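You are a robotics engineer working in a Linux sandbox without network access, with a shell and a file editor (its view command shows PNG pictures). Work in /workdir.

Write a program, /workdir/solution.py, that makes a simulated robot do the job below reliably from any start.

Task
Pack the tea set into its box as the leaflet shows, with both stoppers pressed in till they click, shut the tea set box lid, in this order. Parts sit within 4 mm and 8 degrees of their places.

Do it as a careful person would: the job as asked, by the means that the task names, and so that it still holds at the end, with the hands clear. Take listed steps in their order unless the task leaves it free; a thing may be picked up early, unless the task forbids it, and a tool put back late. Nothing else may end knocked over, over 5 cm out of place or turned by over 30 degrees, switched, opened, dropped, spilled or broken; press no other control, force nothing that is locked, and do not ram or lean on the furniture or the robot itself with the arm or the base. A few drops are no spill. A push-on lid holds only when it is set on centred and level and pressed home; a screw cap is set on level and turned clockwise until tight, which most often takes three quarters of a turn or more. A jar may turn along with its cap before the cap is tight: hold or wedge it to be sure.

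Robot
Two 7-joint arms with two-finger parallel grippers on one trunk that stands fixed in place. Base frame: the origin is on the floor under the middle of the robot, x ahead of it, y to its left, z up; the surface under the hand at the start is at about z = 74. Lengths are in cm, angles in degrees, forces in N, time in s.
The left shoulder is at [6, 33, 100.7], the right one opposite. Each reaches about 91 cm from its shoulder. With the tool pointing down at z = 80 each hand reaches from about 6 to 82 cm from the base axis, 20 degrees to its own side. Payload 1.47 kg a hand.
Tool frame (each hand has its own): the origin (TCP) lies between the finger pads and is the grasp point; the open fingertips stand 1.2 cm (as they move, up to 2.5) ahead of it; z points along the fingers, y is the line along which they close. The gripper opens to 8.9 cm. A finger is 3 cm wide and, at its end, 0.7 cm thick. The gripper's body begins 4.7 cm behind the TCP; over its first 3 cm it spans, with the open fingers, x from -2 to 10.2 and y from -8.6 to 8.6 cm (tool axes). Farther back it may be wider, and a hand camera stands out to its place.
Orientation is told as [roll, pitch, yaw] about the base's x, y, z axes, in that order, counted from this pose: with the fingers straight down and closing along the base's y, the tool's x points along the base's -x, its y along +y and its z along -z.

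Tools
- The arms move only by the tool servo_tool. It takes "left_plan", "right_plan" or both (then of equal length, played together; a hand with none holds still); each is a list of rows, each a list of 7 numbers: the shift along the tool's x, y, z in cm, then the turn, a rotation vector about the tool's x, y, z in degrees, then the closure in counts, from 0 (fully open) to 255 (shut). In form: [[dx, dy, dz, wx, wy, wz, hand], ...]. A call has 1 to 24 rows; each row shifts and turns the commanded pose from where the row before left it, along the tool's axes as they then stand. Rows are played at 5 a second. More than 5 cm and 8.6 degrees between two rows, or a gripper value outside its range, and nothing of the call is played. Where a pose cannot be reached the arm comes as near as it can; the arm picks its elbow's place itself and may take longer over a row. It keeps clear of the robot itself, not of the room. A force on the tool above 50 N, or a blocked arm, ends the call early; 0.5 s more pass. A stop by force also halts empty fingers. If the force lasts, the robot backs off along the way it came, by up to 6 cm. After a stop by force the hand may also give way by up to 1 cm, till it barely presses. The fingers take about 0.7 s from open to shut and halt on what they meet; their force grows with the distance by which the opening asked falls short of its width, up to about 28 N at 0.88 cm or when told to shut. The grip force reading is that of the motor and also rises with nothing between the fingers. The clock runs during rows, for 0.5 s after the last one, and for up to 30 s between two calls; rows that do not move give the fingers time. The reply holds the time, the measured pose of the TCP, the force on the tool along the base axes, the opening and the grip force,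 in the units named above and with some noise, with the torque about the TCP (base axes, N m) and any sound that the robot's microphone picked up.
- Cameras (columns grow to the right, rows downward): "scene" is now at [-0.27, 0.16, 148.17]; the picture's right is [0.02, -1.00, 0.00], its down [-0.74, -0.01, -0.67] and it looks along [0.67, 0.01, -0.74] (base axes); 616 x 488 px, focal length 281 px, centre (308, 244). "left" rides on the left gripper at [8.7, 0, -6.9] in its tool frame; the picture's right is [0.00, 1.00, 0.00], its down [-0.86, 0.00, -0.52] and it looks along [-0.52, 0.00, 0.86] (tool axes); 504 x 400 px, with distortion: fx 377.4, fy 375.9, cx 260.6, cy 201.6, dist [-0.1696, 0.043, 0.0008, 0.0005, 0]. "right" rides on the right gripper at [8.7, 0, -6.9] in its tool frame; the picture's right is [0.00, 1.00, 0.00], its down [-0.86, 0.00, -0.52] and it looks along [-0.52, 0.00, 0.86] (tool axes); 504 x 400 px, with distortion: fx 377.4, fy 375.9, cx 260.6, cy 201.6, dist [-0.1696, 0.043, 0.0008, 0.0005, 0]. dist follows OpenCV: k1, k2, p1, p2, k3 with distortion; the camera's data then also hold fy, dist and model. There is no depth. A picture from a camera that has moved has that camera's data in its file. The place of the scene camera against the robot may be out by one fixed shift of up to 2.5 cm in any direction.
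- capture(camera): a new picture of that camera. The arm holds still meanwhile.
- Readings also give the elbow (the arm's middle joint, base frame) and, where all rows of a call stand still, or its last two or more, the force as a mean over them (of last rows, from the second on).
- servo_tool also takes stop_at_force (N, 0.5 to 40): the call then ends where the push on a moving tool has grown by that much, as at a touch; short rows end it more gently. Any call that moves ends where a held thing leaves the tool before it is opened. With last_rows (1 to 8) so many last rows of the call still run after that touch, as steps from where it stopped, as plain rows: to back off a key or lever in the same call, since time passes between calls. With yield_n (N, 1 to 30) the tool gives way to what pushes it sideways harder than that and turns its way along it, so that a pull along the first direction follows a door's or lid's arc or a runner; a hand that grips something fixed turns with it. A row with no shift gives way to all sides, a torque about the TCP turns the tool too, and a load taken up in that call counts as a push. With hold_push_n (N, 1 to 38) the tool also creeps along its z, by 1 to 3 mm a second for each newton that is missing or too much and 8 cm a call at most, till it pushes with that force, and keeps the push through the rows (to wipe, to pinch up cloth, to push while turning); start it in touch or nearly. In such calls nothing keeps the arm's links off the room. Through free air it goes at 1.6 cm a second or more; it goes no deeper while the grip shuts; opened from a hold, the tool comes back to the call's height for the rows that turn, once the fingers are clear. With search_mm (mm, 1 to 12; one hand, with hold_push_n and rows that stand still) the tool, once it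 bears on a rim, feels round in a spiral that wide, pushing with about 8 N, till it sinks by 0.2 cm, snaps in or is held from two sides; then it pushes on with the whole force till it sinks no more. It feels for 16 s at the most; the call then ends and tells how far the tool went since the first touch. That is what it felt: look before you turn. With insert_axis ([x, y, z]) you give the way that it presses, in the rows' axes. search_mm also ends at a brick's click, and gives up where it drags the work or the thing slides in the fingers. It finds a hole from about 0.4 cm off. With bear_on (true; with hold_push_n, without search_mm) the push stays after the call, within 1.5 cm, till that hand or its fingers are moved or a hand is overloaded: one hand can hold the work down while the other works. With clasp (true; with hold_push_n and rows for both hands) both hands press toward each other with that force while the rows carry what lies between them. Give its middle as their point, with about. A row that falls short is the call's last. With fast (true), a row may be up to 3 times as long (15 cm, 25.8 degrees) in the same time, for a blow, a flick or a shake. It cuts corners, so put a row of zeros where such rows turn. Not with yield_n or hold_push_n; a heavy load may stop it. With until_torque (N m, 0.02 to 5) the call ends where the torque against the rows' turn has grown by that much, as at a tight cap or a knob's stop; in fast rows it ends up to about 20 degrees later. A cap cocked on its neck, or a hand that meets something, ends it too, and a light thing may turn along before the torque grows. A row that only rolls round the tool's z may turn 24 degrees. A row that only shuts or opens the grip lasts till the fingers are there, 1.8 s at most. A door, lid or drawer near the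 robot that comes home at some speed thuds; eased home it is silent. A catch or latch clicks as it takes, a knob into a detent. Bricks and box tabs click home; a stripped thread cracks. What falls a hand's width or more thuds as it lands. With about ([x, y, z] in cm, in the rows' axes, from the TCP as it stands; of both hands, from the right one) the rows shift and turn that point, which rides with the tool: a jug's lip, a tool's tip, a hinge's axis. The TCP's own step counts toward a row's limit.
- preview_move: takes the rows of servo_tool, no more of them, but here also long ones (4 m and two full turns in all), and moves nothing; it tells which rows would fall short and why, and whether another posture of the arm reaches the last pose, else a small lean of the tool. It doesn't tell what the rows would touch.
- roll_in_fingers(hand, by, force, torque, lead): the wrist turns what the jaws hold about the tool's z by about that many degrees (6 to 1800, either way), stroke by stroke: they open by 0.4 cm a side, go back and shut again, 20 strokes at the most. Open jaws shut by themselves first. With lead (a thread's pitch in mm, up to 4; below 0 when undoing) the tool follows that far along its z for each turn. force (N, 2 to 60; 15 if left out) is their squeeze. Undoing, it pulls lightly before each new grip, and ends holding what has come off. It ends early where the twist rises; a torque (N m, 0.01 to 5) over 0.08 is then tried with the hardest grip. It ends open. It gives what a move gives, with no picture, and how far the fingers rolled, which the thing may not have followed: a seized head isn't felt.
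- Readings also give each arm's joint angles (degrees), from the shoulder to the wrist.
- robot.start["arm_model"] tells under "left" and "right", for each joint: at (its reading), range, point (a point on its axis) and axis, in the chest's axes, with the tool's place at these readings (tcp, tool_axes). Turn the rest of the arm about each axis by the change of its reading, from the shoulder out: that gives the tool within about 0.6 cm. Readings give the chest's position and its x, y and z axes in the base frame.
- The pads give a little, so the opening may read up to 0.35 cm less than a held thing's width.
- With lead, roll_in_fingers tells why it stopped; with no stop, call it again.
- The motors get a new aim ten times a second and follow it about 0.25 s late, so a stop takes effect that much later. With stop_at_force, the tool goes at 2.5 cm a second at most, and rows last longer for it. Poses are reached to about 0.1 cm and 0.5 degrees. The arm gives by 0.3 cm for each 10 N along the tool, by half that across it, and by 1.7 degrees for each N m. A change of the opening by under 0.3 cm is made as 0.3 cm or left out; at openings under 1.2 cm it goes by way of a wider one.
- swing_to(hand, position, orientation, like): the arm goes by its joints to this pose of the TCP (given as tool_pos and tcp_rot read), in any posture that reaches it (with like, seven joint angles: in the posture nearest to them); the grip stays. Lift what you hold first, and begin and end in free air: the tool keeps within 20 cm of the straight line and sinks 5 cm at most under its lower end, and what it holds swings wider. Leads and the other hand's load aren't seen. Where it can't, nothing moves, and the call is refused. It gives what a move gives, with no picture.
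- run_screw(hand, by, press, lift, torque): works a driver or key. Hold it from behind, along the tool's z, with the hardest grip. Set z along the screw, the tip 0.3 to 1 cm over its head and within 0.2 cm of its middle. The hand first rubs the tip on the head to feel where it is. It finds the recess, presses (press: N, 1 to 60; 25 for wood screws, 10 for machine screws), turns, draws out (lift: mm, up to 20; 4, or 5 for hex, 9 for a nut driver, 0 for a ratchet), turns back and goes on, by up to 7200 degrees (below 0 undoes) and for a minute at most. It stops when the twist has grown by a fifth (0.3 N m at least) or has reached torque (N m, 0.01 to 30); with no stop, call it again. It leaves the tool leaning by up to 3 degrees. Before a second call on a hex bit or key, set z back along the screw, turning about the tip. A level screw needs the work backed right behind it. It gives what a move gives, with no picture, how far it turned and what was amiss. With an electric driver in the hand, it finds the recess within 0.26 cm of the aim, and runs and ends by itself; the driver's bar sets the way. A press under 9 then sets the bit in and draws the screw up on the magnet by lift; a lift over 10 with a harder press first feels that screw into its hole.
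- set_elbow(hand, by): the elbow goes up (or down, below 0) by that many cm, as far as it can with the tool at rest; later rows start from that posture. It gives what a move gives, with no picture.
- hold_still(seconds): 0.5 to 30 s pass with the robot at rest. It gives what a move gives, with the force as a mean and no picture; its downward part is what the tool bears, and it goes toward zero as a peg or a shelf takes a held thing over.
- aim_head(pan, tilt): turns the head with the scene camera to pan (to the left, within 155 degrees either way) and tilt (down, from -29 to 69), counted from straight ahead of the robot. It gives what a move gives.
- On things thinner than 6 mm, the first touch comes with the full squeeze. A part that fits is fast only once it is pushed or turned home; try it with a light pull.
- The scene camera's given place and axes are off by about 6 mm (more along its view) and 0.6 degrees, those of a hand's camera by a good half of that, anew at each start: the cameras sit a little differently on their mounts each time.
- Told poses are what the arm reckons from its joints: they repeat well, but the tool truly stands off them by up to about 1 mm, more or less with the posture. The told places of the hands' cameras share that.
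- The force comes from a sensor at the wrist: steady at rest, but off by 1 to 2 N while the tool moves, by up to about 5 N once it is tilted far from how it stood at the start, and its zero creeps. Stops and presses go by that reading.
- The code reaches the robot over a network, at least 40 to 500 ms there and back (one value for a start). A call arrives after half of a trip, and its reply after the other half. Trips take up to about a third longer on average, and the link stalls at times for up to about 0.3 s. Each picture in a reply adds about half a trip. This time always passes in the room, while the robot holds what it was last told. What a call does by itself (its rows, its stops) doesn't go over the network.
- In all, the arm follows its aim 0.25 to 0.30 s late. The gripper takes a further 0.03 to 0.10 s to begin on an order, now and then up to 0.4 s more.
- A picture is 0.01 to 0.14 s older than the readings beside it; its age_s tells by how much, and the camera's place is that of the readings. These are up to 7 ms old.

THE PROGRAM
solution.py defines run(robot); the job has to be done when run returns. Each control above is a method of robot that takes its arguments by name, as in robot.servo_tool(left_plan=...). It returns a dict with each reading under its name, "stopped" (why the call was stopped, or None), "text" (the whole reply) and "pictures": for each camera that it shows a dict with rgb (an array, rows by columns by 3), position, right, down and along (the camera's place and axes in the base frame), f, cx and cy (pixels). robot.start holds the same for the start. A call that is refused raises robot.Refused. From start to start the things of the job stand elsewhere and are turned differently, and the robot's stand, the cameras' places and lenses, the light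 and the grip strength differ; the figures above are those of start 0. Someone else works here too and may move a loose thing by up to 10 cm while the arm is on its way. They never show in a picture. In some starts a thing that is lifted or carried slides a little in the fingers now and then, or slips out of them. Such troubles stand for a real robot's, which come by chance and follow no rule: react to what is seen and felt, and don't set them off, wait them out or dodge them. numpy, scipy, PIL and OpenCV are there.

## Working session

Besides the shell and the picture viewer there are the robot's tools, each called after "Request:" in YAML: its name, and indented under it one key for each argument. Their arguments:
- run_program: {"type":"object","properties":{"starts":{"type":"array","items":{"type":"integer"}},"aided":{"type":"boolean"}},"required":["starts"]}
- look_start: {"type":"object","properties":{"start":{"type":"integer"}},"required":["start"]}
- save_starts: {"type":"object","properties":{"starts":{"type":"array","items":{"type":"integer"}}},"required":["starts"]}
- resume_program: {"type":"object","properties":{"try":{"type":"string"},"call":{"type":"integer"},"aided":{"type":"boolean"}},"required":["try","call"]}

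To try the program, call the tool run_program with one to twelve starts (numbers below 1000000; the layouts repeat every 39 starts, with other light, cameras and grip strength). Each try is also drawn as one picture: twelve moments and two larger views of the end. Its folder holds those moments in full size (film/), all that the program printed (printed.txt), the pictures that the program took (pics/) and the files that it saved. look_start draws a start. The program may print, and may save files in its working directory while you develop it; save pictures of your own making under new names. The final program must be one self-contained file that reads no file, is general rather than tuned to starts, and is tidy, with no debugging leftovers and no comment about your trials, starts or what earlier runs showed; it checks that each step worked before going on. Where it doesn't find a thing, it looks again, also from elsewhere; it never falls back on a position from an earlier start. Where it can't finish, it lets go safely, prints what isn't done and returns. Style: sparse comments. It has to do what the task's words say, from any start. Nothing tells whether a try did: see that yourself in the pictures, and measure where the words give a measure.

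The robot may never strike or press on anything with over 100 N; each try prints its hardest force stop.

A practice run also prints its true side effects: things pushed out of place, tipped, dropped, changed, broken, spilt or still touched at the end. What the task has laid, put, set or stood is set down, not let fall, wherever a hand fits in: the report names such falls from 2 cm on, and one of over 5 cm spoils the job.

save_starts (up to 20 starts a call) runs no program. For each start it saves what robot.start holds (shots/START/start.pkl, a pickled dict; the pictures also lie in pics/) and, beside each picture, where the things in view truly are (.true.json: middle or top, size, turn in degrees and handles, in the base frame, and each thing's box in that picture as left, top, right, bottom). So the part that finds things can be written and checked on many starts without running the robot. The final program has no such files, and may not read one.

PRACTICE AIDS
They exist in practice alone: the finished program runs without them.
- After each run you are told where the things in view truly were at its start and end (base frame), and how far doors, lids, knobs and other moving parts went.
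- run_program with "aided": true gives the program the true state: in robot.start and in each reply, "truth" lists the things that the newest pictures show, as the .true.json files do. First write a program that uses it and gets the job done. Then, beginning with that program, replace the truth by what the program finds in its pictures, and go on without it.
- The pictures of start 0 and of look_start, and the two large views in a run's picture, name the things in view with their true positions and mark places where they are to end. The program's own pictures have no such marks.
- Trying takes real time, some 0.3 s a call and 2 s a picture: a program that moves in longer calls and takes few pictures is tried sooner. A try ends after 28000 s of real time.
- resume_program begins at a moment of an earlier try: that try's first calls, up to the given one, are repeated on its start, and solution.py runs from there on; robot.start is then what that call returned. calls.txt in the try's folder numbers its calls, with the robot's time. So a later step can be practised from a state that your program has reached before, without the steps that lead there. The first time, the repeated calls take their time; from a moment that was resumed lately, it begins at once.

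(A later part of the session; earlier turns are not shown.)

```bash
cd /workdir/dev; ./tr.sh 044_start54 49 125 170; grep -h "follow_lid" ../runs/044_start65/trace.txt ../runs/044_start42/trace.txt
```

```text
49 PIC 20 right survey>look>look
 ## note missing tea pet | extra 
50 103 r travel>go>swing 0 [34.34 -6.79 97.02] [-0.1 0.1 110.5] F [-0.1 0.2 0.] o 8.88 0.0 
51 PIC 21 right survey>look>look
 ## note missing tea pet | extra 
52 107 r park>go>swing 0 [28.01 -47.99 111.94] [-0.3 10.1 169.7] F [0.2 0.4 0.] o 8.88 0.1 
53 110 l travel>go>swing 0 [56.4 39.58 93.67] [0. 60.1 124.4] F [0. 0.5 0.] o 8.88 0.1 
54 PIC 22 left survey>look>look
 ## note missing tea pet | extra 
55 115 l travel>go>swing 0 [71.05 57.67 100.7] [-0.1 31.1 -157.1] F [0.1 0. -0.4] o 8.88 0.0 
56 117 l travel>go>swing 0 [79.19 19.6 108.73] [0.2 60.1 -146.5] F [0. 0.3 0.2] o 8.88 0.1 
57 119 l travel>go>swing 0 [79.22 19.64 93.6] [-0.1 59.8 -146.9] F [0.1 0. -0.1] o 8.88 0.1 
58 PIC 23 left survey>look>look
 ## note missing tea pet | extra 
59 121 l travel>go>swing 0 [79.23 19.7 108.66] [0.3 59.9 -146.6] F [0.2 0.1 -0.2] o 8.88 0.1 
60 123 l travel>go>swing 0 [71.03 57.68 100.7] [0. 31.2 -157.1] F [-0.2 0.5 -0.3] o 8.88 0.1 
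61 126 l travel>go>swing 0 [82.19 44.63 89.04] [0.1 74.9 123.4] F [0.1 0.3 -0.1] o 8.88 0.0 
62 PIC 24 left survey>look>look
 ## note missing tea pet | extra 
63 132 l travel>go>grip 1 [82.18 44.63 89.04] [0.4 74.9 123.7] F [0.1 0.4 -0.1] o 2.08 0.0 
64 135 l travel>go>swing 0 [71.02 57.67 100.71] [0.3 31. -156.9] F [-0.1 -0.3 0.1] o 2.08 0.0 
65 138 l travel>go>swing 0 [79.23 19.69 108.66] [-0.4 59.9 -147.] F [0.1 0. -0.4] o 2.08 0.0 
66 139 l travel>go>swing 0 [53.75 22.01 92.48] [0.2 51.8 -88.7] F [0.2 -0.1 -0.1] o 2.08 0.0 
67 PIC 25 left sight_lid>look>look
68 141 l take_lid>align>line 3 [53.73 23.12 91.62] [0.1 51.8 -88.7] F [0.1 0. -0.4] o 2.08 0.0 
69 143 l lower_lid>take_lid>line 7 [53.69 25.1 90.1] [0.1 51.8 -88.8] F [0.5 0.1 -0.3] o 2.08 0.2 
70 144 l lower_lid>take_lid>grip 1 [53.68 25.11 90.1] [0. 51.8 -88.9] F [-0.3 0.4 -0.2] o 0.4 25.7 
71 145 l lower_lid>swing_lid>lead_lid 3 [53.58 23.51 90.38] [-0.2 57.7 -88.7] F [-0.8 0.7 -4.1] o 0.4 26.2 
72 147 l lower_lid>swing_lid>lead_lid 3 [53.61 21.96 90.42] [0.6 63.3 -88.2] F [0. 1.2 -3.6] o 0.4 25.9 
73 148 l lower_lid>swing_lid>lead_lid 3 [53.66 20.44 90.4] [0.7 69. -87.9] F [-1.3 2.6 0.4] o 0.4 26.2 
74 149 l lower_lid>swing_lid>lead_lid 3 [53.67 18.83 90.22] [0.7 74.9 -87.8] F [-1.7 2.8 1.8] o 0.4 26.3 
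75 150 l lower_lid>swing_lid>lead_lid 3 [53.73 17.3 89.92] [0.9 80.8 -87.5] F [0.6 3.3 4.4] o 0.4 26.0 
76 152 l lower_lid>swing_lid>lead_lid 3 [53.8 15.76 89.44] [0.6 86.3 -87.8] F [1.8 2.5 4.6] o 0.4 26.4 
77 153 l lower_lid>swing_lid>lead_lid 2 [53.87 14.9 89.09] [-0.3 88.9 -88.8] F [-0.1 1.6 5.6] o 0.4 26.1 
78 154 r travel>go>grip 1 [27.98 -48. 111.97] [-0.2 10.1 170.1] F [0.3 0. -0.1] o 4.88 0.1 
79 157 r travel>go>swing 0 [72.14 5.44 100.39] [-0.4 63.9 -89.1] F [-0.6 -0.2 -0.5] o 4.88 0.1 
80 PIC 26 right sight_lid>look>look
 settle box agree 0.34 d [0.21 -0.61 -0.06] rot [0. 0. 0.62]
 settle box agree 0.96 d [-0.12 0.18 -0.01] rot [0. 0. -1.26]
 settle box agree 0.96 d [0.04 0.04 -0.] rot [0. 0. -0.08]
 ## follow_lid 60.0 67.0 [72.25 10.41] 2.8
81 158 l lower_lid>take_lid>lead_lid 3 [53.97 13.6 88.73] [7. 88.9 -80.2] F [2.6 1.6 5.] o 0.4 26.6 
82 PIC 27 right sight_lid>look>look
 settle box agree 0.95 d [0.07 -0.21 0.] rot [0. 0. 0.58]
 ## follow_lid 60.0 62.5 [72.33 10.21] 3.4
83 160 r take_lid>align>line 3 [72.57 6.55 100.29] [-0.3 64. -86.8] F [-1.2 -0.2 -0.5] o 4.88 0.0 
84 162 r lower_lid>take_lid>line 7 [72.42 8.83 99.11] [-0.3 64. -86.8] F [-0.5 0. -0.4] o 4.88 0.1 
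85 164 r lower_lid>take_lid>grip 1 [72.34 8.82 99.12] [-0.4 64.1 -86.7] F [-4.6 -0.7 -0.3] o 3.2 16.1 
86 165 l swing_lid>let_lid_go>grip 1 [53.98 13.56 88.75] [4.4 88.8 -82.7] F [0.1 -0.4 -0.5] o 2.27 0.0 
87 167 l swing_lid>let_lid_go>line 5 [54.09 9.53 88.86] [5.9 88.6 -81.3] F [0.1 -0.4 -0.5] o 2.27 0.1 
!! Setback: no free way for the hand
!! Setback: no free way for the hand
88 178 l travel>go>grip 1 [54.1 9.55 88.85] [5.5 88.7 -81.6] F [0.1 -0.4 -0.6] o 2.0 0.0 
89 180 l travel>go>swing 0 [52.73 6.58 89.61] [-179.3 87.9 84.3] F [0.3 -0.2 -0.4] o 2.0 0.0 
90 180 l travel>go>swing 0 [54.23 11.03 86.72] [1.6 84. -84.7] F [0.5 0.1 -0.1] o 2.0 0.0 
91 PIC 28 left sight_lid>look>look
 ## follow_lid 62.5 62.5 [72.33 10.21] 3.4
92 182 r lower_lid>take_lid>lead_lid 3 [72.25 11.55 100.28] [-0.4 63.9 -87.] F [1.9 0.4 -1.3] o 3.2 17.0 
93 183 r lower_lid>take_lid>lead_lid 3 [71.82 13.22 100.77] [0. 63.8 -86.4] F [-3.7 -0.7 0.9] o 3.2 16.5 
94 184 r lower_lid>take_lid>lead_lid 3 [71.86 13.2 100.76] [0.1 63.9 -86.4] F [-0.9 0. 1.3] o 3.2 16.9 
95 185 r lower_lid>take_lid>lead_lid 3 [71.82 13.51 100.84] [0.2 63.9 -86.5] F [-2.1 -1.3 2.2] o 3.2 16.4 
96 186 r lower_lid>take_lid>lead_lid 3 [71.82 13.65 100.87] [0.3 64. -86.5] F [-2. -0.5 2.4] o 3.2 16.7 
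97 187 r lower_lid>take_lid>lead_lid 3 [71.79 13.81 100.9] [0.4 64. -86.5] F [1.2 -0.9 3.1] o 3.2 16.7 
98 PIC 29 left sight_lid>look>look
 settle box agree 0.95 d [-0.34 0.2 -0.02] rot [0. 0. 0.02]
 ## follow_lid 108.0 108.0 [71.98 10.39] 3.4
99 190 l take_lid>align>line 12 [53.3 20.59 89.06] [0. 48.6 -86.5] F [2.6 -4.6 1.7] o 2.0 0.0 
100 191 l lower_lid>take_lid>align 1 [53.3 20.58 89.06] [0. 48.6 -86.5] F [2.8 -4.7 1.5] o 2.0 0.1 
101 192 l take_lid>align>line 2 [53.34 20.71 89.06] [0.1 48.2 -86.9] F [0.9 -6.8 2.6] o 2.0 0.0 
102 193 l lower_lid>take_lid>align 1 [53.34 20.71 89.06] [0.1 48.2 -86.9] F [1. -6.7 2.7] o 2.0 0.1 
103 194 l lower_lid>take_lid>line 7 [53.37 20.71 89.09] [-0.1 47.9 -86.7] F [-0.4 -1.7 1.] o 2.0 0.1 STOP row 2 (left hand): the force on the tool changed by as much as w
104 195 l lower_lid>take_lid>line 5 [53.39 20.7 89.11] [0. 47.6 -86.6] F [0.1 -0.8 0.4] o 2.0 0.2 STOP row 2 (left hand): the force on the tool changed by as much as was 
105 196 l check_lid>let_lid_go>grip 1 [53.38 20.69 89.12] [0. 47.6 -86.6] F [0.1 -0.4 0.] o 4.29 0.1 
106 198 l check_lid>let_lid_go>line 5 [53.57 17.76 91.84] [-0.1 47.5 -86.7] F [0.2 0.2 -0.5] o 4.29 0.1 
!! Setback: the fingers missed the lid
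107 201 l park>go>swing 0 [50.12 21.99 94.35] [-0.2 14.5 -173.5] F [0.2 0.3 0.1] o 4.29 0.0 
108 203 l park>go>swing 0 [27.98 48.06 112.07] [0. 10.1 -170.] F [0.2 0.1 0.] o 4.29 0.0 
109 204 r raise_lid>swing_lid>lead_lid 3 [71.81 11.54 99.67] [0.6 63.9 -86.2] F [-2.9 0.6 -1.6] o 3.23 17.4 
110 206 r raise_lid>swing_lid>lead_lid 3 [72.08 8.2 98.6] [0.1 63.8 -86.5] F [-0.9 1.9 -2.9] o 3.23 18.3 
111 207 r raise_lid>swing_lid>lead_lid 3 [72.22 5.64 97.09] [0.2 64. -86.4] F [-3.2 0.1 0.1] o 3.23 17.6 
112 208 r raise_lid>swing_lid>lead_lid 3 [72.27 3.26 95.17] [0.2 64. -86.3] F [-2.9 -0.7 0.1] o 3.23 17.4 
113 209 r raise_lid>swing_lid>lead_lid 3 [72.36 1.17 92.94] [0.2 63.9 -86.3] F [-3.5 -2. 1.2] o 3.23 17.6 
114 210 r raise_lid>swing_lid>lead_lid 3 [72.38 -0.61 90.47] [0. 63.9 -86.7] F [-2. -1.5 0.3] o 3.23 17.6 
115 212 r raise_lid>swing_lid>lead_lid 2 [72.36 -1.39 89.19] [-0.1 63.8 -86.8] F [-1.9 -2. 0.3] o 3.23 18.1 
116 213 l travel>go>grip 1 [27.96 48.02 112.03] [0. 9.8 -170.] F [0.2 0. -0.2] o 2.08 0.0 
117 217 l travel>go>swing 0 [38.5 20.02 91.5] [0.5 68.4 -118.3] F [0.1 -0.1 -0.1] o 2.08 0.1 
118 219 l travel>go>swing 0 [50.24 9.38 90.25] [178.1 85. 44.6] F [0.3 -0.4 -0.1] o 2.08 0.1 
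119 220 l travel>go>swing 0 [53.51 18.08 91.04] [-175.5 80.8 76.1] F [1.6 3.3 0.7] o 2.08 0.1 heard: thud stopped (right hand): the held thing left the tool; the commande
!! Setback: the left hand did not arrive: stopped (right hand): the held thing left the tool; the commanded pose is now the measured one
120 222 l park>go>swing 0 [50.26 9.36 90.28] [177.6 85. 43.8] F [0.1 -0.5 0.3] o 2.08 0.0 
121 225 l park>go>swing 0 [34.69 33.01 105.61] [0. 7.9 -167.8] F [0.1 0.2 0.] o 2.08 0.1 
122 227 l park>go>swing 0 [27.96 48. 112.02] [0. 10. -169.9] F [-0.1 0.3 -0.7] o 2.08 0.0 
123 PIC 30 scene _work>check_box>look_from_head
 ## check_box (0, ([77.5 , 8.91]), -29.839444684449443)
  ## follow_lid 92.0 97.0 [71.14 -1.35] -89.4
  ## follow_lid 92.0 96.5 [70.34 -1.56] -88.3
  ## follow_lid 92.0 93.0 [70.35 -1.71] -88.0
  ## follow_lid 92.0 97.0 [69.52 -1.49] -89.0
  ## follow_lid 92.0 96.25 [68.87 -1.48] -90.2
  ## follow_lid 92.0 92.5 [68.88 -1.5 ] -90.6
  ## follow_lid 92.0 93.0 [68.93 -1.67] -90.3
  ## follow_lid 92.0 92.0 [68.8  -1.63] -90.0
  ## follow_lid 92.0 93.0 [69.74  4.4 ] -94.5
  ## follow_lid 92.0 93.75 [69.23  4.38] -94.2
  ## follow_lid 92.0 92.75 [69.57  4.48] -95.1
  ## follow_lid 92.0 92.5 [69.24  4.33] -95.0
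  ## follow_lid 92.0 97.0 [68.49  4.01] -93.9
  ## follow_lid 92.0 96.5 [67.76  3.97] -92.5
  ## follow_lid 92.0 92.0 [68.04  3.98] -92.9
```

```bash
cd /workdir/dev; cat tlid3.py | head -30; cat mock.py | head -120; grep -n "^8[4-7] " ../runs/044_start54/trace.txt | cut -c1-260; sed -n 1,95p ../src/b_arm.py
```

```text
from mock import *
def setup(n):
    R=Robot(n);p=Packer(R);p.prepare();return R,p
if __name__=='__main__':
  for n in map(int,sys.argv[1:]):
    R,p=setup(n);w=p.world;pl=p.planner
    print('layout',n,w.box[:2,3],round(yaw_of(w.box)),'front',w.front)
    tilts=np.arange(-80,101,4)
    for arm in p.arms:
        for h in (90,-90):
            row=[]
            for angle in (108,96,84,72,60,48,36,24,12,0):
                ok=np.zeros(len(tilts),bool)
                for x in (-1.2,-0.95,-0.5,0,0.5,0.95):
                    st=arm.chain.unwound(pinch_states(w.box,angle,grid([h],[x],tilts)))
                    with pl.supposing(angle,{}): ok|=pl.room(arm,st,TAB_GAPE)>0.12
                row.append('%d..%d'%(tilts[ok][0],tilts[ok][-1]) if ok.any() else '-')
            print('  ',arm.side[0],h,' '.join(r.rjust(8) for r in row))
# kinematic stand-in for the robot, with perfect sight: runs the job's logic on the 39 layouts
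from load import *
import sol_all as S
from data import parts,STARTS,survey
import pickle,sys,time,traceback,collections
from multiprocessing import Pool
cv2.setNumThreads(1)
NAME={'pet':'tea pet','rest':'lid rest'};K={k.name:k for k in KINDS}
class Robot:
    class Refused(Exception): pass
    def __init__(s,n):
        s.start=pickle.load(open(f'/workdir/shots/{n}/start.pkl','rb'));s.r={k:v for k,v in s.start.items() if k!='pictures'};s.calls=s.pics=0;s.n=n
        box,P=parts(n);s.box=frame([*box['centre'][:2],74],box['yaw'])
        s.parts=[[K[NAME.get(k,k)],frame([*t['centre'][:2],74],t['yaw'] if K[NAME.get(k,k)].period else 0)] for k,t in P]
        for k in (Counter(q.kind for q in SEATS)-Counter(q[0] for q in s.parts)).elements():
            free=[c for c in grid(np.arange(36,60,2),np.arange(-44,44,2),[74]) if all(norm(c-q[1][:3,3])>9 for q in s.parts) and (np.abs(apply(inverse(s.box),c))[:2]>[24,17]).any()]
            s.parts.append([k,frame(min(free,key=lambda c:norm(c-s.box[:3,3])))])
        s.held={};s.log=[]
    def put(s,h,T,q=None):
        a=s.arms[h];s.r=dict(s.r,stopped=None,text='heard: snap');s.calls+=1
        s.r[h+'_tool_pos']=T[:3,3];s.r[h+'_tcp_rot']=Rotation.from_matrix(T[:3,:3]@DOWN).as_euler('xyz',degrees=True);a.reading=s.r
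        if q is None:
            q,ok=a.chain.solve(a.state[None]);q=np.degrees(q[0])
            if not ok[0]: s.log.append('unreached %s'%a.state.round())
        s.r[h+'_joint angles']=q
        if h in s.held: s.held[h][0][1]=T@s.held[h][1]
        return s.r
    def swing_to(s,hand,position,orientation,like):
        T=frame(position);T[:3,:3]=Rotation.from_euler('xyz',orientation,degrees=True).as_matrix()@DOWN;return s.put(hand,T,like)
    def servo_tool(s,left_plan=None,right_plan=None,**k):
        h='left' if left_plan else 'right';T=s.arms[h].pose
        for row in left_plan or right_plan: T=T@frame(row[:3],row[3:6])
        o=8.88*(1-row[6]/255);was=s.r[h+'_opening'];s.r=dict(s.r)
        if h in s.held and o>was: s.held.pop(h)
        if h not in s.held and o<was:
            q=min(s.parts,key=lambda q:norm(apply(q[1],(0,0,q[0].contact))-apply(T,(0,0,1.5))))
            if norm(apply(q[1],(0,0,q[0].contact))-apply(T,(0,0,1.5)))<2.5 and o<q[0].width: s.held[h]=(q,inverse(T)@q[1])
            elif h in s.lid(): o=max(o,s.lid()[h])
        s.r[h+'_opening']=s.held[h][0][0].width if h in s.held else o
        return s.put(h,T)
    def lid(s): return {h:3.2 if abs(apply(inverse(s.box),a.pose[:3,3])[0])<3 else 0.4 for h,a in s.arms.items() if abs(abs(wrap(a.state[3]-yaw_of(s.box)))-90)<3 and not a.load and a.opening<3 and a.state[2]>77}
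    def capture(s,camera):
        s.pics+=1;T=s.arms[camera].pose@CAMERA;p=dict(s.start['pictures'][camera],position=T[:3,3],right=T[:3,0],down=T[:3,1],along=T[:3,2]);return dict(pictures={camera:p})
def prepare(p):
    R=p.robot;w=p.world;n=R.n;R.arms={a.side:a for a in p.arms}
    for a in p.arms[::-1]: a.swing(a.posture_at(a.home));a.wide_view=a.look()
    v=View(R.start['pictures']['scene'] if n not in STARTS else [o for o in survey(n)[0] if o[1]=='scene'][0][3]);B,_,_=find_box(v)
    w.box=R.box;v.pose[:2,3]+=w.box[:2,3]-B[:2,3];w.furnish(v)
    if n not in STARTS and not -50<w.leaflet[1,3]-w.box[1,3]<-32:
        f=S.find_leaflet;S.find_leaflet=lambda *a:frame((w.front+58,w.box[1,3]-43,74),-90);w.furnish(v);S.find_leaflet=f
    w.R=R;w.bare[:]=True;S.WORLD=w
def note(w,view):
    w.seen+=w.in_view(view,w.cells)
    for k,T in w.R.parts:
        if abs(T[2,3]-74)<.7 and w.in_view(view,T[None,:3,3])[0] and all(norm(q.at-T[:3,3])>2 for q in w.parts): w.parts.append(Part(k,frame([*T[:2,3],74],yaw_of(T)),trust=1))
Packer.prepare=prepare;World.note=note
exec(open('/workdir/dev/stubs.py').read())
def one(n):
    R=Robot(n);t0=time.process_time();S.print=lambda *a:R.log.append('!%d '%R.calls+' '.join(map(str,a)))
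    if 'Packer0' not in globals():
        globals()['Packer0']=1
        for nm,tag in(('stage','S'),('take_lid','L')):
            def mk(f,tag):
                def g(p,*a,**k): p.robot.log.append(tag+(':'+a[0].kind.name if tag=='S' else a[0].arm.side[0]+'%d'%a[0].angles[-1]));return f(p,*a,**k)
                return g
            setattr(Packer,nm,mk(getattr(Packer,nm),tag))
    S.print=lambda *a:(R.log.append("!%d "%R.calls+" ".join(map(str,a))),sum(l[0]=="!" for l in R.log)>3 and 1/0)
    try: S.run(R)
    except Exception: R.log.append(traceback.format_exc()[-300:] if "ZeroDiv" not in traceback.format_exc() else "ABORT")
    w=S.WORLD;left=[q.kind.name for q in SEATS if not any(k is q.kind and norm((T-w.seat_pose(q))[:3,3])<1 for k,T in R.parts)]
    log=[k+('x%d'%c if c>1 else '') for k,c in collections.Counter(R.log).items()]
    return '%d calls %d pics %d cpu %.0f lid %d %s %s'%(n,R.calls,R.pics,time.process_time()-t0,w.angle,'LEFT %s'%left if left else '',' | '.join(log)[:700])
if __name__=='__main__':
    with Pool(2) as pool:
        for r in pool.imap(one,list(map(int,sys.argv[1:])) or range(39)): print(r,flush=True)
122:84 162 r bring_lid_to>lower_lid>take_lid>line 7 [72.42  8.83 99.11] [ -0.3  64.  -86.8] F [-0.5  0.  -0.4] o 4.88 0.1 J [ 17  61   3  42  64  71 -95] M [ 0.06 -0.02 -0.07] 
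123:85 164 r bring_lid_to>lower_lid>take_lid>grip 1 [72.34  8.82 99.12] [ -0.4  64.1 -86.7] F [-4.6 -0.7 -0.3] o 3.2 16.1 J [ 17  61   3  42  64  71 -95] M [ 0.06 -0.05 -0.21] 
124:86 165 l lower_lid>swing_lid>let_lid_go>grip 1 [53.98 13.56 88.75] [  4.4  88.8 -82.7] F [ 0.1 -0.4 -0.5] o 2.27 0.0 J [ 49  69  -8  54 -52 125 133] M [0.08 0.01 0.01] 
125:87 167 l lower_lid>swing_lid>let_lid_go>line 5 [54.09  9.53 88.86] [  5.9  88.6 -81.3] F [ 0.1 -0.4 -0.5] o 2.27 0.1 J [ 51  89 -14  19 -54 135 117] M [0.11 0.   0.01] 


# ---------------------------------------------------------------- the arms

CAMERA = np.array([[0, -0.856, -0.517, 8.7], [1, 0, 0, 0], [0, -0.517, 0.856, -6.9], [0, 0, 0, 1]])


def tip_ahead(opening):
    return float(np.interp(opening, [0, 1.88, 3.68, 5.4, 7.2, OPEN], [2.45, 2.52, 2.45, 2.21, 1.8, 1.21]))


def finger_balls(opening):
    """Balls (x, y, z, radius) that fill both fingers, in the tool frame."""
    y, tip = opening / 2, tip_ahead(opening)
    elbow = np.array([np.interp(opening, [0, 3.7, OPEN], [4.0, 5.6, 7.4]), tip - 7.6])
    knuckle = np.array([y + 1.2, tip - 4.7])
    balls = [(x, y + 0.35, tip - h, 0.38) for x in (-1.25, 0, 1.25) for h in (0.35, 1.3, 2.4, 3.6)]
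    balls += [(x, y + 0.85, tip - h, 0.42) for x in (-0.5, 0.5) for h in (1.25, 2.2, 3.2)]
    balls += [(x, *knuckle, 1.0) for x in (-0.6, 0.6)]
    balls += [(0, *(knuckle + elbow) / 2, 1.5), (0, *elbow, 1.7)]
    return np.r_[balls, np.multiply(balls, [1, -1, 1, 1])]


BODY_BALLS = np.array([(0.2, y, -7.2, 3.1) for y in (-2.6, 0, 2.6)] +
                      [(0, y, z, 4.0) for y in (-1.4, 1.4) for z in (-10.5, -13.5)] +
                      [(0, 0, z, 4.9) for z in (-17, -21, -25)] +
                      [(-4.6, 0, -9.3, 2.4), (-4.6, 0, -11.2, 2.4), (9.2, 0, -8.5, 2.5), (6.3, 0, -10.5, 1.6)])


class Chain:
    """Kinematics of one arm, solved for the posture with the elbow up."""

    def __init__(self, start, side):
        model = start['arm_model'][side]
        chest = frame(start['chest position'])
        chest[:3, :3] = np.transpose(start['chest axes'])
        self.rest, self.range = np.radians(model['at']), np.radians(model['range'])
        self.points = apply(chest, model['point'])
        self.axes = np.array(model['axis']) @ chest[:3, :3].T
        self.axes /= norm(self.axes)[:, None]
        self.cross = np.array([np.cross(np.eye(3), a) for a in self.axes])
        self.tcp = apply(chest, model['tcp'])
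        self.tool = Rotation.from_matrix(chest[:3, :3] @ np.transpose(model['tool_axes'])).as_matrix()
        self.shoulder = self.points[0]

    def forward(self, q):
        turn = (q - self.rest)[..., None, None]
        steps = np.eye(3) + np.sin(turn) * self.cross + (1 - np.cos(turn)) * (self.cross @ self.cross)
        R, t = np.tile(np.eye(3), (len(q), 1, 1)), np.zeros((len(q), 3))
        points, axes = np.empty((2, len(q), 7, 3))
        for i in range(7):
            points[:, i], axes[:, i] = R @ self.points[i] + t, R @ self.axes[i]
            R = R @ steps[:, i]
            t = points[:, i] - R @ self.points[i]
        return R @ self.tcp + t, R @ self.tool, points, axes

    def azimuth(self, states):
        wrist = backed_off(states, 24.7)[..., :3] - self.shoulder
        return np.degrees(np.arctan2(wrist[..., 1], np.maximum(wrist[..., 0], 3)))

    def unwound(self, states):
        """The same states, with the heading that the last joint can reach without a full turn."""
        states, azimuth = np.array(states, float), self.azimuth(states)
        states[..., 3] = azimuth + wrap(states[..., 3] - azimuth)
        return states

    def guess(self, states, T):
        upper, fore, offset = 29.77, 35.12, 7.6
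        azimuth = self.azimuth(states)
        wrist = T[:, :3, 3] - 24.7 * T[:, :3, 2] - self.shoulder
        lean = np.arctan2(T[:, 0, 2] * cos(azimuth) + T[:, 1, 2] * sin(azimuth), -T[:, 2, 2])
        out, up = norm(wrist[:, :2]) - offset * np.cos(lean), wrist[:, 2] - offset * np.sin(lean)
        d = np.clip(np.hypot(out, up), 14, 64)
        q = np.zeros((len(T), 7))
        q[:, 0] = np.radians(azimuth) * self.axes[0, 2]
        q[:, 1] = np.arctan2(out, up) - np.arccos((upper**2 + d**2 - fore**2) / (2 * upper * d)) - 0.177
        q[:, 3] = np.pi + 0.4 - np.arccos((upper**2 + fore**2 - d**2) / (2 * upper * fore))
        q[:, 5] = np.pi - lean - q[:, 1] - q[:, 3]
        q[:, 6] = np.radians(azimuth - states[:, 3]) * np.sign(self.axes[6] @ self.tool[:, 2])
        return q

    def solve(self, states):
        """Joint angles for the states, and whether each is well within the arm's range."""
        T = tool_frame(states)
        q = self.guess(states, T)
        for _ in range(10):
            tcp, R, points, axes = self.forward(q)
            error = np.c_[(T[:, :3, 3] - tcp) / 30,
                          Rotation.from_matrix(T[:, :3, :3] @ R.transpose(0, 2, 1)).as_rotvec()]
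            if np.abs(error).max() < 1e-3:
                break
            J = np.concatenate([np.cross(axes, tcp[:, None] - points) / 30, axes], 2)
            J[:, 2] = 0
            step = np.linalg.solve(J @ J.transpose(0, 2, 1) + 5e-4 * np.eye(7), J @ error[..., None])[..., 0]
            q += step * np.minimum(1, 0.5 / (np.abs(step).max(1, keepdims=True) + 1e-9))
```

```bash
cd /workdir/dev; cat resume.py; cat stubs.py
```

```text
# resume.py RUN CALL [BODY.py]: solution.py that takes up the state of that moment
from replay import *
import sys,base64,zlib
run_,call=sys.argv[1],int(sys.argv[2]);pk,P=state_at(run_,call);w=pk.world
s=int(run_.split('start')[1]);st=pickle.load(open(f'/workdir/shots/{s%39}/start.pkl','rb'))
last={h:[p for p in P if p['side']==h and (p['n']<=call or 'calibrate' not in p['who'])][-1] for h in SIDES}
last={h:([p for p in P if p['side']==h and p['eye'].any()] or [last[h]])[0] for h in SIDES}
p=[q for q in P if q['n']<=call][-1]
sc=next(q for q in (pics(os.environ['BASE']) if 'BASE' in os.environ else P) if q['side']=='scene');b=find_box(View(sc['pic'],np.median(View(sc['pic']).tone[...,:2],(0,1))))[0]
D=dict(model=st['arm_model'],world={k:getattr(w,k) for k in 'box angle standing room front left leaflet seen bare clutter'.split()},parts=p['parts'],
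  arms={h:(last[h]['eye'],last[h]['balance']) for h in SIDES},head=P[min(11,len(P)-1)]['box'][:3,3]-b[:3,3])
text='''
import pickle, base64, zlib
_D = pickle.loads(zlib.decompress(base64.b64decode(%r)))
def _restore(pk):
    K = {k.name: k for k in KINDS}
    pk.world.__dict__.update(_D['world']); pk.head_error = _D['head']
    pk.world.parts = [Part(K[k], T, {K[k]: 100}, 1.0, 10, 1, None if i is None else SEATS[i]) for k, T, i in _D['parts']]
    for a in pk.arms:
        a.eye, a.balance = _D['arms'][a.side]; a.wide_view = a.look(); a.opening = OPEN if a.read('opening') > 8.7 else float(a.read('opening'))
    pk.arms[0].wide_view.covered[:] = pk.arms[1].wide_view.covered[:] = _open_cover(pk.arms[0])
def _open_cover(a):
    v = a.wide_view.but(covered=0 * a.wide_view.covered); b = finger_balls(OPEN); v.cover_balls(apply(a.pose, b[:, :3]), b[:, 3] + 0.15); return v.covered
Packer.prepare = _restore
_run1 = run
def run(robot):
    robot.start.setdefault('arm_model', _D['model'])
    %s
'''%(base64.b64encode(zlib.compress(pickle.dumps(D))),'_run1(robot)' if len(sys.argv)<4 else 'pk = Packer(robot); pk.prepare(); body(pk, pk.world, robot)')
open('/workdir/solution.py','w').write(SRC+text+(open(sys.argv[3]).read() if len(sys.argv)>3 else '')+open('trace.py').read())
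Packer.check_box=Packer.inspect=lambda *a:None
Packer.sight_load=lambda p,arm,j:(p.look(arm),Part(arm.load.kind,arm.pose@arm.load.pose))
Packer.refit_box=lambda *a:True
Packer.sits_well=lambda p,v,part:True
import os
if os.environ.get('DUMP'):
    _route=Planner.route
    def route(pl,arm,goal):
        try: return _route(pl,arm,goal)
        except Mishap:
            pickle.dump((pl,arm,goal),open('/tmp/fail%d.pkl'%arm.robot.n,'wb'));raise KeyError('route')
    Planner.route=route
Packer.feel_down=lambda p,arm,goal,m:arm.line(goal)
Packer.press_home=lambda p,arm,goal:arm.line(goal) or True
_towing=Planner.towing
def towing(pl,part,arms):
    r=_towing(pl,part,arms);pl.world.last_tow=r;return r
Planner.towing=towing
_forget=World.forget
def forget(w,part,r):
    if sys._getframe(1).f_code.co_name=='tow':
        arm,st=w.last_tow;R=arm.robot;q=next(q for q in R.parts if q[0] is SCOOP);R.held.clear()
        tip=apply(tool_frame(st[[1,-1]]),[(-1.5,0,tip_ahead(0)-1)])[:,0];l=apply(inverse(part.pose),tip);e=np.sign(l[0,0]);far=np.sign(l[0,1])
        if abs(l[0,1])<1.5: q[1]=part.pose@frame((0,-2.3*np.sign(l[0,1]-l[1,1]),0));R.log.append('stroke '+arm.side[0])
        else: a=-far*e*5*(len(st)-2);q[1]=part.pose@frame((-5*e,0,0),a)@frame((5*e,0,0));R.log.append('hook %s %d'%(arm.side[0],a))
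    return _forget(w,part,r)
World.forget=forget
```

```bash
cd /workdir/dev; cat >> stubs.py <<'EOF'
S.follow_lid=lambda v,b,a:a
EOF
cat > d1.py <<'EOF'
from tlid3 import *
R,p=setup(15);w=p.world;pl=p.planner;l,r=p.arms
w.box=frame((72.33,10.21,74),3.4);w.angle=62.5
def setr(a,pos,rot,J):
    a.reading=dict(a.reading);h=a.side;a.reading[h+'_tool_pos']=np.array(pos);a.reading[h+'_tcp_rot']=np.array(rot);a.reading[h+'_joint angles']=np.array(J)
setr(l,[54.09,9.53,88.86],[5.9,88.6,-81.3],[51,89,-14,19,-54,135,117]);l.opening=2.27
setr(r,[72.34,8.82,99.12],[-0.4,64.1,-86.7],[17,61,3,42,64,71,-95])
pl.holds[r]=r.balls(r.posture)
print(l.state, np.degrees(l.chain.solve(l.state[None])[0]),l.chain.solve(l.state[None])[1], l.chain.forward(l.posture[0][None])[0])
print(pl.hand_room(l,l.pose[None],2.27,None),pl.link_room(l,l.posture[0][None]))
try: print([n[1][:3,3] for n in pl.route(l,l.home)])
except Mishap as e: print(e)
for d in [(-3,0,0),(-6,0,0),(-9,0,0),(-6,3,0),(-6,6,0),(-12,6,0),(0,0,5),(-5,0,5)]:
    s=shifted(l.state,d); q,T=l.chain.sweep(l.posture,l.posture_at(s)); print(d,pl.room(l,s[None],2.27),pl.hand_room(l,T,2.27,None).round(1),pl.link_room(l,q).min())
EOF
./py d1.py
```

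```text
[54.09  9.53 88.86 92.8  88.61] [[ 48.56  87.22   0.    21.48 -66.36 137.01 119.76]] [False] [[53.89  9.19 88.72]]
[1.81] [2.26]
no free way for the hand
(-3, 0, 0) [0.7] [1.8 1.8 1.7 1.6 1.5 1.5 1.4 1.4 1.3 1.3 1.2 1.2 1.2 1.2 1.2 1.2 1.2 1.2 1.2 1.3 1.4 1.5 1.6 1.7 1.8 2. ] 0.7026524886020802
(-6, 0, 0) [0.41] [1.8 1.8 1.7 1.6 1.6 1.5 1.5 1.4 1.4 1.3 1.3 1.3 1.3 1.3 1.3 1.3 1.3 1.4 1.5 1.6 1.7 1.8 2.  2.1 2.3 2.5 2.7 2.9 3.2 3.4 3.7 3.9 4.2 4.4] 0.4092859410518006
(-9, 0, 0) [0.38] [1.8 1.8 1.7 1.7 1.6 1.6 1.6 1.5 1.5 1.5 1.5 1.5 1.5 1.5 1.5 1.6 1.6 1.7 1.8 2.  2.1 2.3 2.4 2.6 2.8 3.  3.3 3.5 3.7 4.  4.3 4.5 4.8 5.1 5.3 5.6 5.9 6.2 6.5 6.8 7.1] 0.3756493720392218
(-6, 3, 0) [1.21] [ 1.8  1.8  1.7  1.6  1.5  1.5  1.4  1.3  1.2  1.1  1.   0.9  0.8  0.7  0.6  0.5  0.4  0.3  0.2  0.2  0.1  0.  -0.  -0.   0.1  0.2  0.3  0.5  0.7  0.9  1.   1.1  1.2
  1.4  1.6  1.8  2.   2.2  2.4  2.7  2.9  3.2  3.4] 1.1761666105532633
(-6, 6, 0) [1.07] [ 1.8  1.8  1.7  1.6  1.5  1.5  1.4  1.3  1.2  1.1  1.1  1.   1.   0.9  0.8  0.7  0.7  0.6  0.5  0.4  0.3  0.2  0.1  0.  -0.1 -0.2 -0.4 -0.4 -0.4 -0.4 -0.4 -0.4 -0.4
 -0.3 -0.1  0.1  0.3  0.5  0.7  0.7  0.8  0.9  1.   0.9  0.9  0.9  0.9  1.   1.1] 1.5218630682667502
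(-12, 6, 0) [3.33] [1.8 1.8 1.7 1.7 1.6 1.5 1.4 1.4 1.3 1.2 1.1 1.  0.9 0.8 0.7 0.6 0.5 0.4 0.3 0.2 0.2 0.1 0.1 0.1 0.2 0.3 0.5 0.7 0.9 0.9 1.  1.2 1.4 1.5 1.8 2.  2.2 2.5 2.7 2.9 3.  3.
 3.  3.1 3.2 3.2 3.3 3.3 3.4 3.5 3.6 3.7 3.9 4.  4.2 4.4 4.7 4.9 5.2] 1.3938080571312312
(0, 0, 5) [-1.] [1.8 1.7 1.5 1.4 1.3 1.2 1.1 1.  0.9 0.9 0.8 0.8 0.8 0.7 0.7 0.7 0.7 0.7 0.6] -2.9334890483148435
(-5, 0, 5) [-3.9] [1.8 1.7 1.6 1.5 1.4 1.3 1.1 1.  0.9 0.8 0.7 0.6 0.5 0.4 0.4 0.3 0.2 0.2 0.2 0.2 0.3 0.4 0.6 0.7 0.9 1.1 1.2 1.3 1.4 1.5 1.7 1.9 2.1 2.2 2.3 2.2] -3.8970034077502635
```

```bash
cd /workdir/dev; cat > c17.py <<'EOF'
from ed import *
sub(F,'''    def link_room(self, arm, joints):
        return self.world.gaps(*arm.chain.balls(joints), self.robot_balls(arm)[len(TRUNK):]) - 1
''','''    def link_room(self, arm, joints, lenience=0):
        other_arm = self.robot_balls(arm)[len(TRUNK):] - [0, 0, 0, lenience]
        return self.world.gaps(*arm.chain.balls(joints), other_arm) - 1
''')
sub(F,'''arm.opening, arm.load), self.link_room(arm, joints))''','''arm.opening, arm.load), self.link_room(arm, joints, 2.5))''')
EOF
python3 c17.py; cat > d2.py <<'EOF'
from tlid3 import *
for n in map(int,sys.argv[1:]):
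  R,p=setup(n);w=p.world;pl=p.planner;print('layout',n,w.box[:2,3],round(yaw_of(w.box)))
  for (helper, arm), side, angle in itertools.product(itertools.permutations(p.arms), LID_SIDES, (92, 84,76, 68, 60)):
    first = pl.lid_move(helper, side, LID_OPEN, angle, {})
    if second := first and pl.lid_move(arm, TAB, angle, 0, pl.taken_up(first)):
        s1=first.state(w.box,angle);s2=second.state(w.box,angle)
        with pl.supposing(angle,pl.taken_up(first)): m=pl.link_room(arm,arm.chain.solve(s2[None])[0])[0]
        rr=lambda a,s:norm(backed_off(s,24.7+4)[:3]-a.chain.shoulder)
        print('  ',helper.side[0],side.point[1],angle,'cost %.2f %.2f'%(first.cost,second.cost),'tilts',first.tilts[[0,-1]],second.tilts[[0,-1]],'mutual %.1f reach %.0f %.0f'%(m,rr(helper,s1),rr(arm,s2)))
EOF
./py d2.py 15 26 | cut -c1-120 & ./py d2.py 3 11 37 > /tmp/d2.txt; wait; awk '/layout/{print;c=0;next}{print}' /tmp/d2.txt | grep -v " 76 \| 68 \| 60 " | cut -c1-120
```

```text
layout 15 [71.9 11.3] 1
   l 9 68 cost 1.96 2.36 tilts [48 84] [64 64] mutual 3.1 reach 66 70
   l 12 60 cost 1.67 2.25 tilts [52 88] [64 64] mutual 2.9 reach 68 69
layout 26 [72.  -0.9] -91
   l 12 92 cost 4.64 2.14 tilts [36 40] [44 36] mutual 20.2 reach 62 69
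   l 15 92 cost 2.26 2.14 tilts [36 44] [44 36] mutual 20.2 reach 61 69
   l 15 84 cost 3.02 1.89 tilts [36 44] [36 36] mutual 20.7 reach 59 69
   l 19 92 cost 2.49 2.14 tilts [40 48] [44 36] mutual 20.2 reach 61 69
   r 12 92 cost 4.56 2.18 tilts [36 40] [44 36] mutual 20.3 reach 61 70
   r 15 92 cost 1.94 2.18 tilts [32 44] [44 36] mutual 20.3 reach 60 70
   r 15 84 cost 2.67 1.94 tilts [32 44] [36 36] mutual 20.7 reach 58 70
   r 19 92 cost 2.36 2.18 tilts [36 48] [44 36] mutual 20.3 reach 60 70
layout 3 [70.   4.5] -94
   l 15 92 cost 2.22 1.91 tilts [32 40] [48 44] mutual 19.9 reach 61 69
   l 15 84 cost 3.37 1.69 tilts [32 40] [48 44] mutual 20.0 reach 59 66
   r 12 92 cost 1.87 2.01 tilts [40 52] [32 32] mutual 20.8 reach 56 71
   r 12 84 cost 4.49 1.74 tilts [40 48] [36 32] mutual 20.8 reach 56 66
   r 15 92 cost 1.39 2.01 tilts [36 52] [32 32] mutual 20.8 reach 56 71
   r 15 84 cost 1.63 1.74 tilts [28 52] [36 32] mutual 20.8 reach 54 66
   r 19 92 cost 1.17 2.01 tilts [40 56] [32 32] mutual 20.8 reach 56 71
   r 19 84 cost 2.26 1.74 tilts [40 56] [36 32] mutual 20.8 reach 53 66
layout 11 [65.5  3. ] -95
   l 15 92 cost 1.48 1.68 tilts [24 40] [48 44] mutual 19.8 reach 57 65
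   l 15 84 cost 2.34 1.49 tilts [20 40] [48 44] mutual 19.9 reach 55 62
   l 9 92 cost 3.36 1.72 tilts [56 60] [40 44] mutual 1.2 reach 64 68
   l 12 92 cost 2.92 2.44 tilts [60 64] [32 36] mutual 0.2 reach 63 71
   l 12 84 cost 4.22 1.90 tilts [60 60] [28 32] mutual 0.5 reach 63 70
   r 12 92 cost 2.38 1.82 tilts [36 48] [28 28] mutual 20.9 reach 52 69
   r 12 84 cost 4.75 1.66 tilts [36 48] [36 28] mutual 20.7 reach 51 63
   r 15 92 cost 1.18 1.82 tilts [32 48] [28 28] mutual 20.9 reach 53 69
   r 15 84 cost 1.37 1.66 tilts [24 48] [36 28] mutual 20.7 reach 51 63
   r 19 92 cost 1.30 1.82 tilts [40 52] [28 28] mutual 20.9 reach 52 69
layout 37 [69.  10.2] -93
   l 15 92 cost 1.62 2.17 tilts [24 40] [56 48] mutual 19.6 reach 59 68
   l 15 84 cost 2.71 1.71 tilts [24 40] [52 48] mutual 19.9 reach 57 68
   r 12 92 cost 1.98 1.93 tilts [40 52] [28 20] mutual 20.9 reach 57 70
   r 12 84 cost 4.63 1.77 tilts [40 48] [36 20] mutual 20.8 reach 57 63
   r 15 92 cost 1.39 1.93 tilts [40 56] [28 20] mutual 20.9 reach 56 70
   r 15 84 cost 1.94 1.77 tilts [32 52] [36 20] mutual 20.8 reach 56 63
   r 19 92 cost 1.27 1.93 tilts [40 56] [28 20] mutual 20.9 reach 57 70
   r 19 84 cost 2.37 1.77 tilts [40 56] [36 20] mutual 20.8 reach 55 63
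```

```bash
cd /workdir/dev; ./py d1.py | sed -n 3p; (./py mock.py > /tmp/mock_all.txt 2>&1 &); cat ../src/e_world.py
```

```text
no free way for the hand


# ---------------------------------------------------------------- what is known of the table

def within(point, parts):
    return any(norm((point - top)[:2]) < r + 0.7 for part in parts for top, r in part.columns())


class World:
    SHAPE = (100, 150)
    CORNER = np.array([15, -75])

    def __init__(self):
        self.box, self.angle, self.parts = frame(), LID_OPEN, []
        self.standing, self.room = [], []
        self.in_doubt, self.checked = False, False      # whether the head has to look at the box, or just has
        self.mirages = []       # (kind, place) where the fingers found nothing
        self.cells = grid(*map(np.arange, self.SHAPE), [TABLE]) + [*self.CORNER, 0]
        self.seen = np.zeros(len(self.cells))
        self.bare = np.zeros(len(self.cells), bool)
        self.clutter = np.full(self.SHAPE, 99.0)

    def furnish(self, scene):
        self.front, self.left = find_table(scene, self.box)
        back = self.front + TABLE_DEPTH
        self.leaflet = find_leaflet(scene, self.box, back)
        # The strip beyond the leaflet, where other leaflets stand, is kept clear as well.
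        along = (-22, 90) if self.leaflet[1, 3] < self.box[1, 3] else (-90, 22)
        self.standing = [cuboid(self.leaflet @ frame(LEAFLET[0] * [0, 1, 0], (-30, 0, 0)), along, (-0.7, 20), (0, 31.5))]
        self.room = [cuboid(frame(), (self.front, back), (-150, self.left), (0, TABLE)),
                     cuboid(frame(), (back - 1, 200), (-200, 200), (0, 250))]

    def solids(self):
        return box_solids(self.box, self.angle) + self.standing

    def on_table(self, points, margin=0.0):
        """Whether points lie on the open table, off the box and the leaflet."""
        local, behind = apply(inverse(self.box), points), apply(inverse(self.leaflet), points)
        return ((points[..., 0] > self.front + margin) & (points[..., 0] < self.front + TABLE_DEPTH - 4)
                & (points[..., 1] < self.left - margin) & (points[..., 1] > self.box[1, 3] - 62)
                & ((np.abs(local[..., 0]) > HALF_X + margin) | (np.abs(local[..., 1]) > HALF_Y + margin))
                & ((np.abs(behind[..., 0]) > 21) | (behind[..., 1] < -9 - margin)))

    def hidden_by_lid(self):
        """Whether there is table behind the lid that no picture has shown well."""
        x, y, _ = apply(inverse(self.box), self.cells[(self.seen < 1) & self.on_table(self.cells, 2)]).T
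        return np.count_nonzero((np.abs(x) < HALF_X) & (y > 0) & (y < HALF_Y + 22)) > 6

    def in_box(self, point):
        return bool((np.abs(apply(inverse(self.box), point)[:2]) < [HALF_X, HALF_Y]).all())

    def loose(self, kind=None):
        return [part for part in self.parts if part.seat is None and kind in (None, part.kind)]

    def filling(self, seat):
        return next((part for part in self.parts if part.seat is seat), None)

    def empty_seats(self):
        return [seat for seat in SEATS if not self.filling(seat)]

    def ready_for(self, seat):
        return all(empty.kind is not seat.host for empty in self.empty_seats())

    def missing(self):
        return Counter(seat.kind for seat in SEATS) - Counter(part.kind for part in self.parts if part.sure)

    def seat_pose(self, seat):
        host = next((s for s in SEATS if s.kind is seat.host), None)
        return (self.seat_pose(host) if host else self.box) @ frame(seat.at)

    def set_box(self, box):
        for part in self.parts:
            if part.seat:
                part.pose = box @ inverse(self.box) @ part.pose
        self.box = box

    def gaps(self, centres, radii, others, ignore=None):
        """For each set of balls, its least distance from anything in the room."""
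        rim = [cuboid(self.box, x, y, (0, RIM)) for x, y in (
            ((-HALF_X, HALF_X), (-HALF_Y, 0.4 - HALF_Y)), ((-HALF_X, 0.4 - HALF_X), (-HALF_Y, HALF_Y)),
            ((HALF_X - 0.4, HALF_X), (-HALF_Y, HALF_Y)))]
        foam = cuboid(self.box, (-HALF_X, HALF_X), (-HALF_Y, HALF_Y), (0, FOAM))
        gap = np.full(centres.shape[:-1], np.inf)
        for planes in self.solids()[1:] + self.room + rim + [foam]:
            d = np.maximum(centres @ planes[:, :3].T - planes[:, 3], 0)
            gap = np.minimum(gap, np.einsum('...i,...i', d, d))
        gap = np.sqrt(gap)
        low = centres[..., 2] - radii < TABLE + 15
        points = centres[low]
        index = np.clip((points[:, :2] - self.CORNER).round().astype(int), 0, np.subtract(self.SHAPE, 1))
        near = np.hypot(self.clutter[tuple(index.T)], np.maximum(points[:, 2] - TABLE - 4.6, 0))
        for part in self.parts:
            for top, r in part.columns() if part is not ignore else ():
                d = points - top
                near = np.minimum(near, np.hypot(np.maximum(np.hypot(d[:, 0], d[:, 1]) - r, 0), np.maximum(d[:, 2], 0)))
        gap[low] = np.minimum(gap[low], near)
        lower, upper = centres.min((0, 1)), centres.max((0, 1))
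        for ball in others[norm(others[:, :3] - np.clip(others[:, :3], lower, upper)) < others[:, 3] + 10]:
            d = centres - ball[:3]
            gap = np.minimum(gap, np.sqrt(np.einsum('...i,...i', d, d)) - ball[3])
        return (gap - radii).min(-1)

    def in_view(self, view, cells):
        """Whether a part at each of these places would show well."""
        shown = view.depth(cells) < 48
        for offset in circle(2.2, 1.5, 4):
            shown[shown] = view.shows(cells[shown] + offset)
        return shown

    def note(self, view):
        """Enter what a picture shows: the parts on the table, and where it is bare."""
        guesses = [(kind, pose) for kind, pose in blobs(view) if self.on_table(pose[:3, 3]) and view.depth(pose[:3, 3]) < 50]
        expected = [part for part in self.loose()
                    if self.on_table(part.at) and not part.toppled and self.in_view(view, part.at[None])[0]]
        sightings = [one for one in judge(view, guesses + [(part.kind, part.pose) for part in expected])
                     if self.on_table(one.pose[:3, 3], 0.5)
                     and not within(one.pose[:3, 3], [part for part in self.parts if part.toppled])
                     and all(kind is not one.kind or norm(at - one.pose[:3, 3]) > 1.5 for kind, at in self.mirages)]
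        found = []
        for group in detect(view, sightings):
            best = group[0]
            part = min((p for p in self.loose() if p not in found), key=lambda p: norm(p.at - best.pose[:3, 3]), default=None)
            if part is None or norm(part.at - best.pose[:3, 3]) > 2.5:
                if (best.shown < 0.85 and best.score < 0.7) or (best.score < 0.6 and not self.missing()[best.kind]):
                    continue
                part = Part(best.kind, best.pose)
                self.parts.append(part)
            self.update(part, view, group)
            found.append(part)
        self.seen += self.in_view(view, self.cells)
        for part in expected:
            if part not in found:
                part.trust -= 0.25
                gone = view.scale(part.at) > 0.4 * part.weight and likeness(view, part.kind, part.pose)[0] < 0.12
                if gone or part.trust < 0:
                    self.forget(part, 14 if part.sure else 0)
        self.bare |= view.shows(self.cells) & (norm(view.sample(view.project(self.cells))[:, :2]) < 0.09)
        for part in self.loose():
            for top, r in part.columns():
                self.bare |= norm((self.cells - top)[:, :2]) < r + 1.5 + 0.5 * (top[2] - TABLE)
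        taken = ndimage.binary_opening((self.on_table(self.cells, 1.5) & ~self.bare).reshape(self.SHAPE), np.ones((3, 3)))
        taken[0, 0] = True
        self.clutter = np.maximum(ndimage.distance_transform_edt(~taken) - 1, 0)

    def update(self, part, view, sightings):
        weight = max(one.shown for one in sightings)**2 * float(view.scale(part.at))
        for one in sightings:
            part.votes[one.kind] = part.votes.get(one.kind, 0) + one.score * weight**2
        kind = max(part.votes, key=part.votes.get)
        pose, score = next(((one.pose, one.score) for one in sightings if one.kind is kind), (None, 0))
        if pose is None:
            part.trust -= 0.25
            return
        if kind is not part.kind or norm(pose[:3, 3] - part.at) > 1.0:
            part.kind, part.trust, part.weight, part.turn_weight = kind, 0, 0, 0
        part.trust = min(part.trust + score - 0.3, 1.5)
        if weight > 0.8 * part.weight:
            part.pose, part.weight = frame(pose[:3, 3], yaw_of(pose if kind is SCOOP else part.pose)), weight
        if len(kind.marks):
            turned, clarity = turn_of(view, kind, pose)
            if clarity * weight > part.turn_weight:
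                part.pose, part.turn_weight = frame(part.at, yaw_of(turned)), clarity * weight

    def strays(self, views, kind):
        """Places where the pictures show the colour of this kind, but no known part."""
        points = [pose[:3, 3] for view in views for floor, there in ((TABLE, self.on_table), (TABLE + FOAM, self.in_box))
                  for other, pose in blobs(view, floor)
                  if other.colour == kind.colour and there(pose[:3, 3]) and view.depth(pose[:3, 3]) < 50]
        return [point for point in points if not within(point, [part for part in self.parts if part.sure])]

    def forget(self, part, radius):
        """The part is not where it was: the table around has to be looked at again."""
        if part in self.parts:
            self.parts.remove(part)
        self.seen[norm((self.cells - part.at)[:, :2]) < radius] = 0

    def free_spots(self, part):
        """Places on the table with room for the part, the roomiest and nearest first."""
        free = self.bare & self.on_table(self.cells, 1) & (self.seen >= 1)
        for other in self.parts:
            for top, r in other.columns() if other is not part else ():
                free &= norm((self.cells - top)[:, :2]) > r
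        local = apply(inverse(self.box), self.cells)
        free &= (np.abs(local[:, 0]) > HALF_X + 3) | (local[:, 1] < -HALF_Y - 3) | (local[:, 1] > 30)
        room = ndimage.distance_transform_edt(free.reshape(self.SHAPE)).ravel() - part.kind.extent
        cost = 0.25 * np.maximum(self.cells[:, 0] - 55, 0) + 0.03 * norm(self.cells - part.at) - np.minimum(room, 4)
        spots = []
        for i in np.flatnonzero(room > 1.5)[np.argsort(cost[room > 1.5])]:
            if len(spots) < 14 and all(norm(self.cells[i] - spot) > 9 for spot in spots):
                spots.append(self.cells[i])
        return spots
```

```bash
cd /workdir/dev; pkill -f mock.py; cat > c18.py <<'EOF'
from ed import *
sub(F,'''        slack = clearance(np.array([stop[0] for stop in stops]), end_poses) - 0.15
''','''        slack, margin = clearance(np.array([stop[0] for stop in stops]), end_poses) - 0.15, 1.5
''')
sub(F,'''(slack + 0.15 * away).min(1), 1.5)''','''(slack + 0.15 * away).min(1), margin)''')
sub(F,'''        for count, shyness in ((150, 0.1), (300, 0.03), (0, 0), (500, 0)):''','''        for count, shyness, margin in ((150, 0.1, 1.5), (300, 0.03, 1.5), (0, 0, 1.2), (300, 0, 0.8), (500, 0, 0.8)):''')
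EOF
python3 c18.py; time ./py d1.py | sed -n 3p; (./py mock.py > /tmp/mock_all.txt 2>&1 &)
```

```text
[array([34.87, 21.29, 93.74]), array([ 28.,  48., 112.])]
real	0m2.032s
user	0m2.183s
sys	0m0.052s
```

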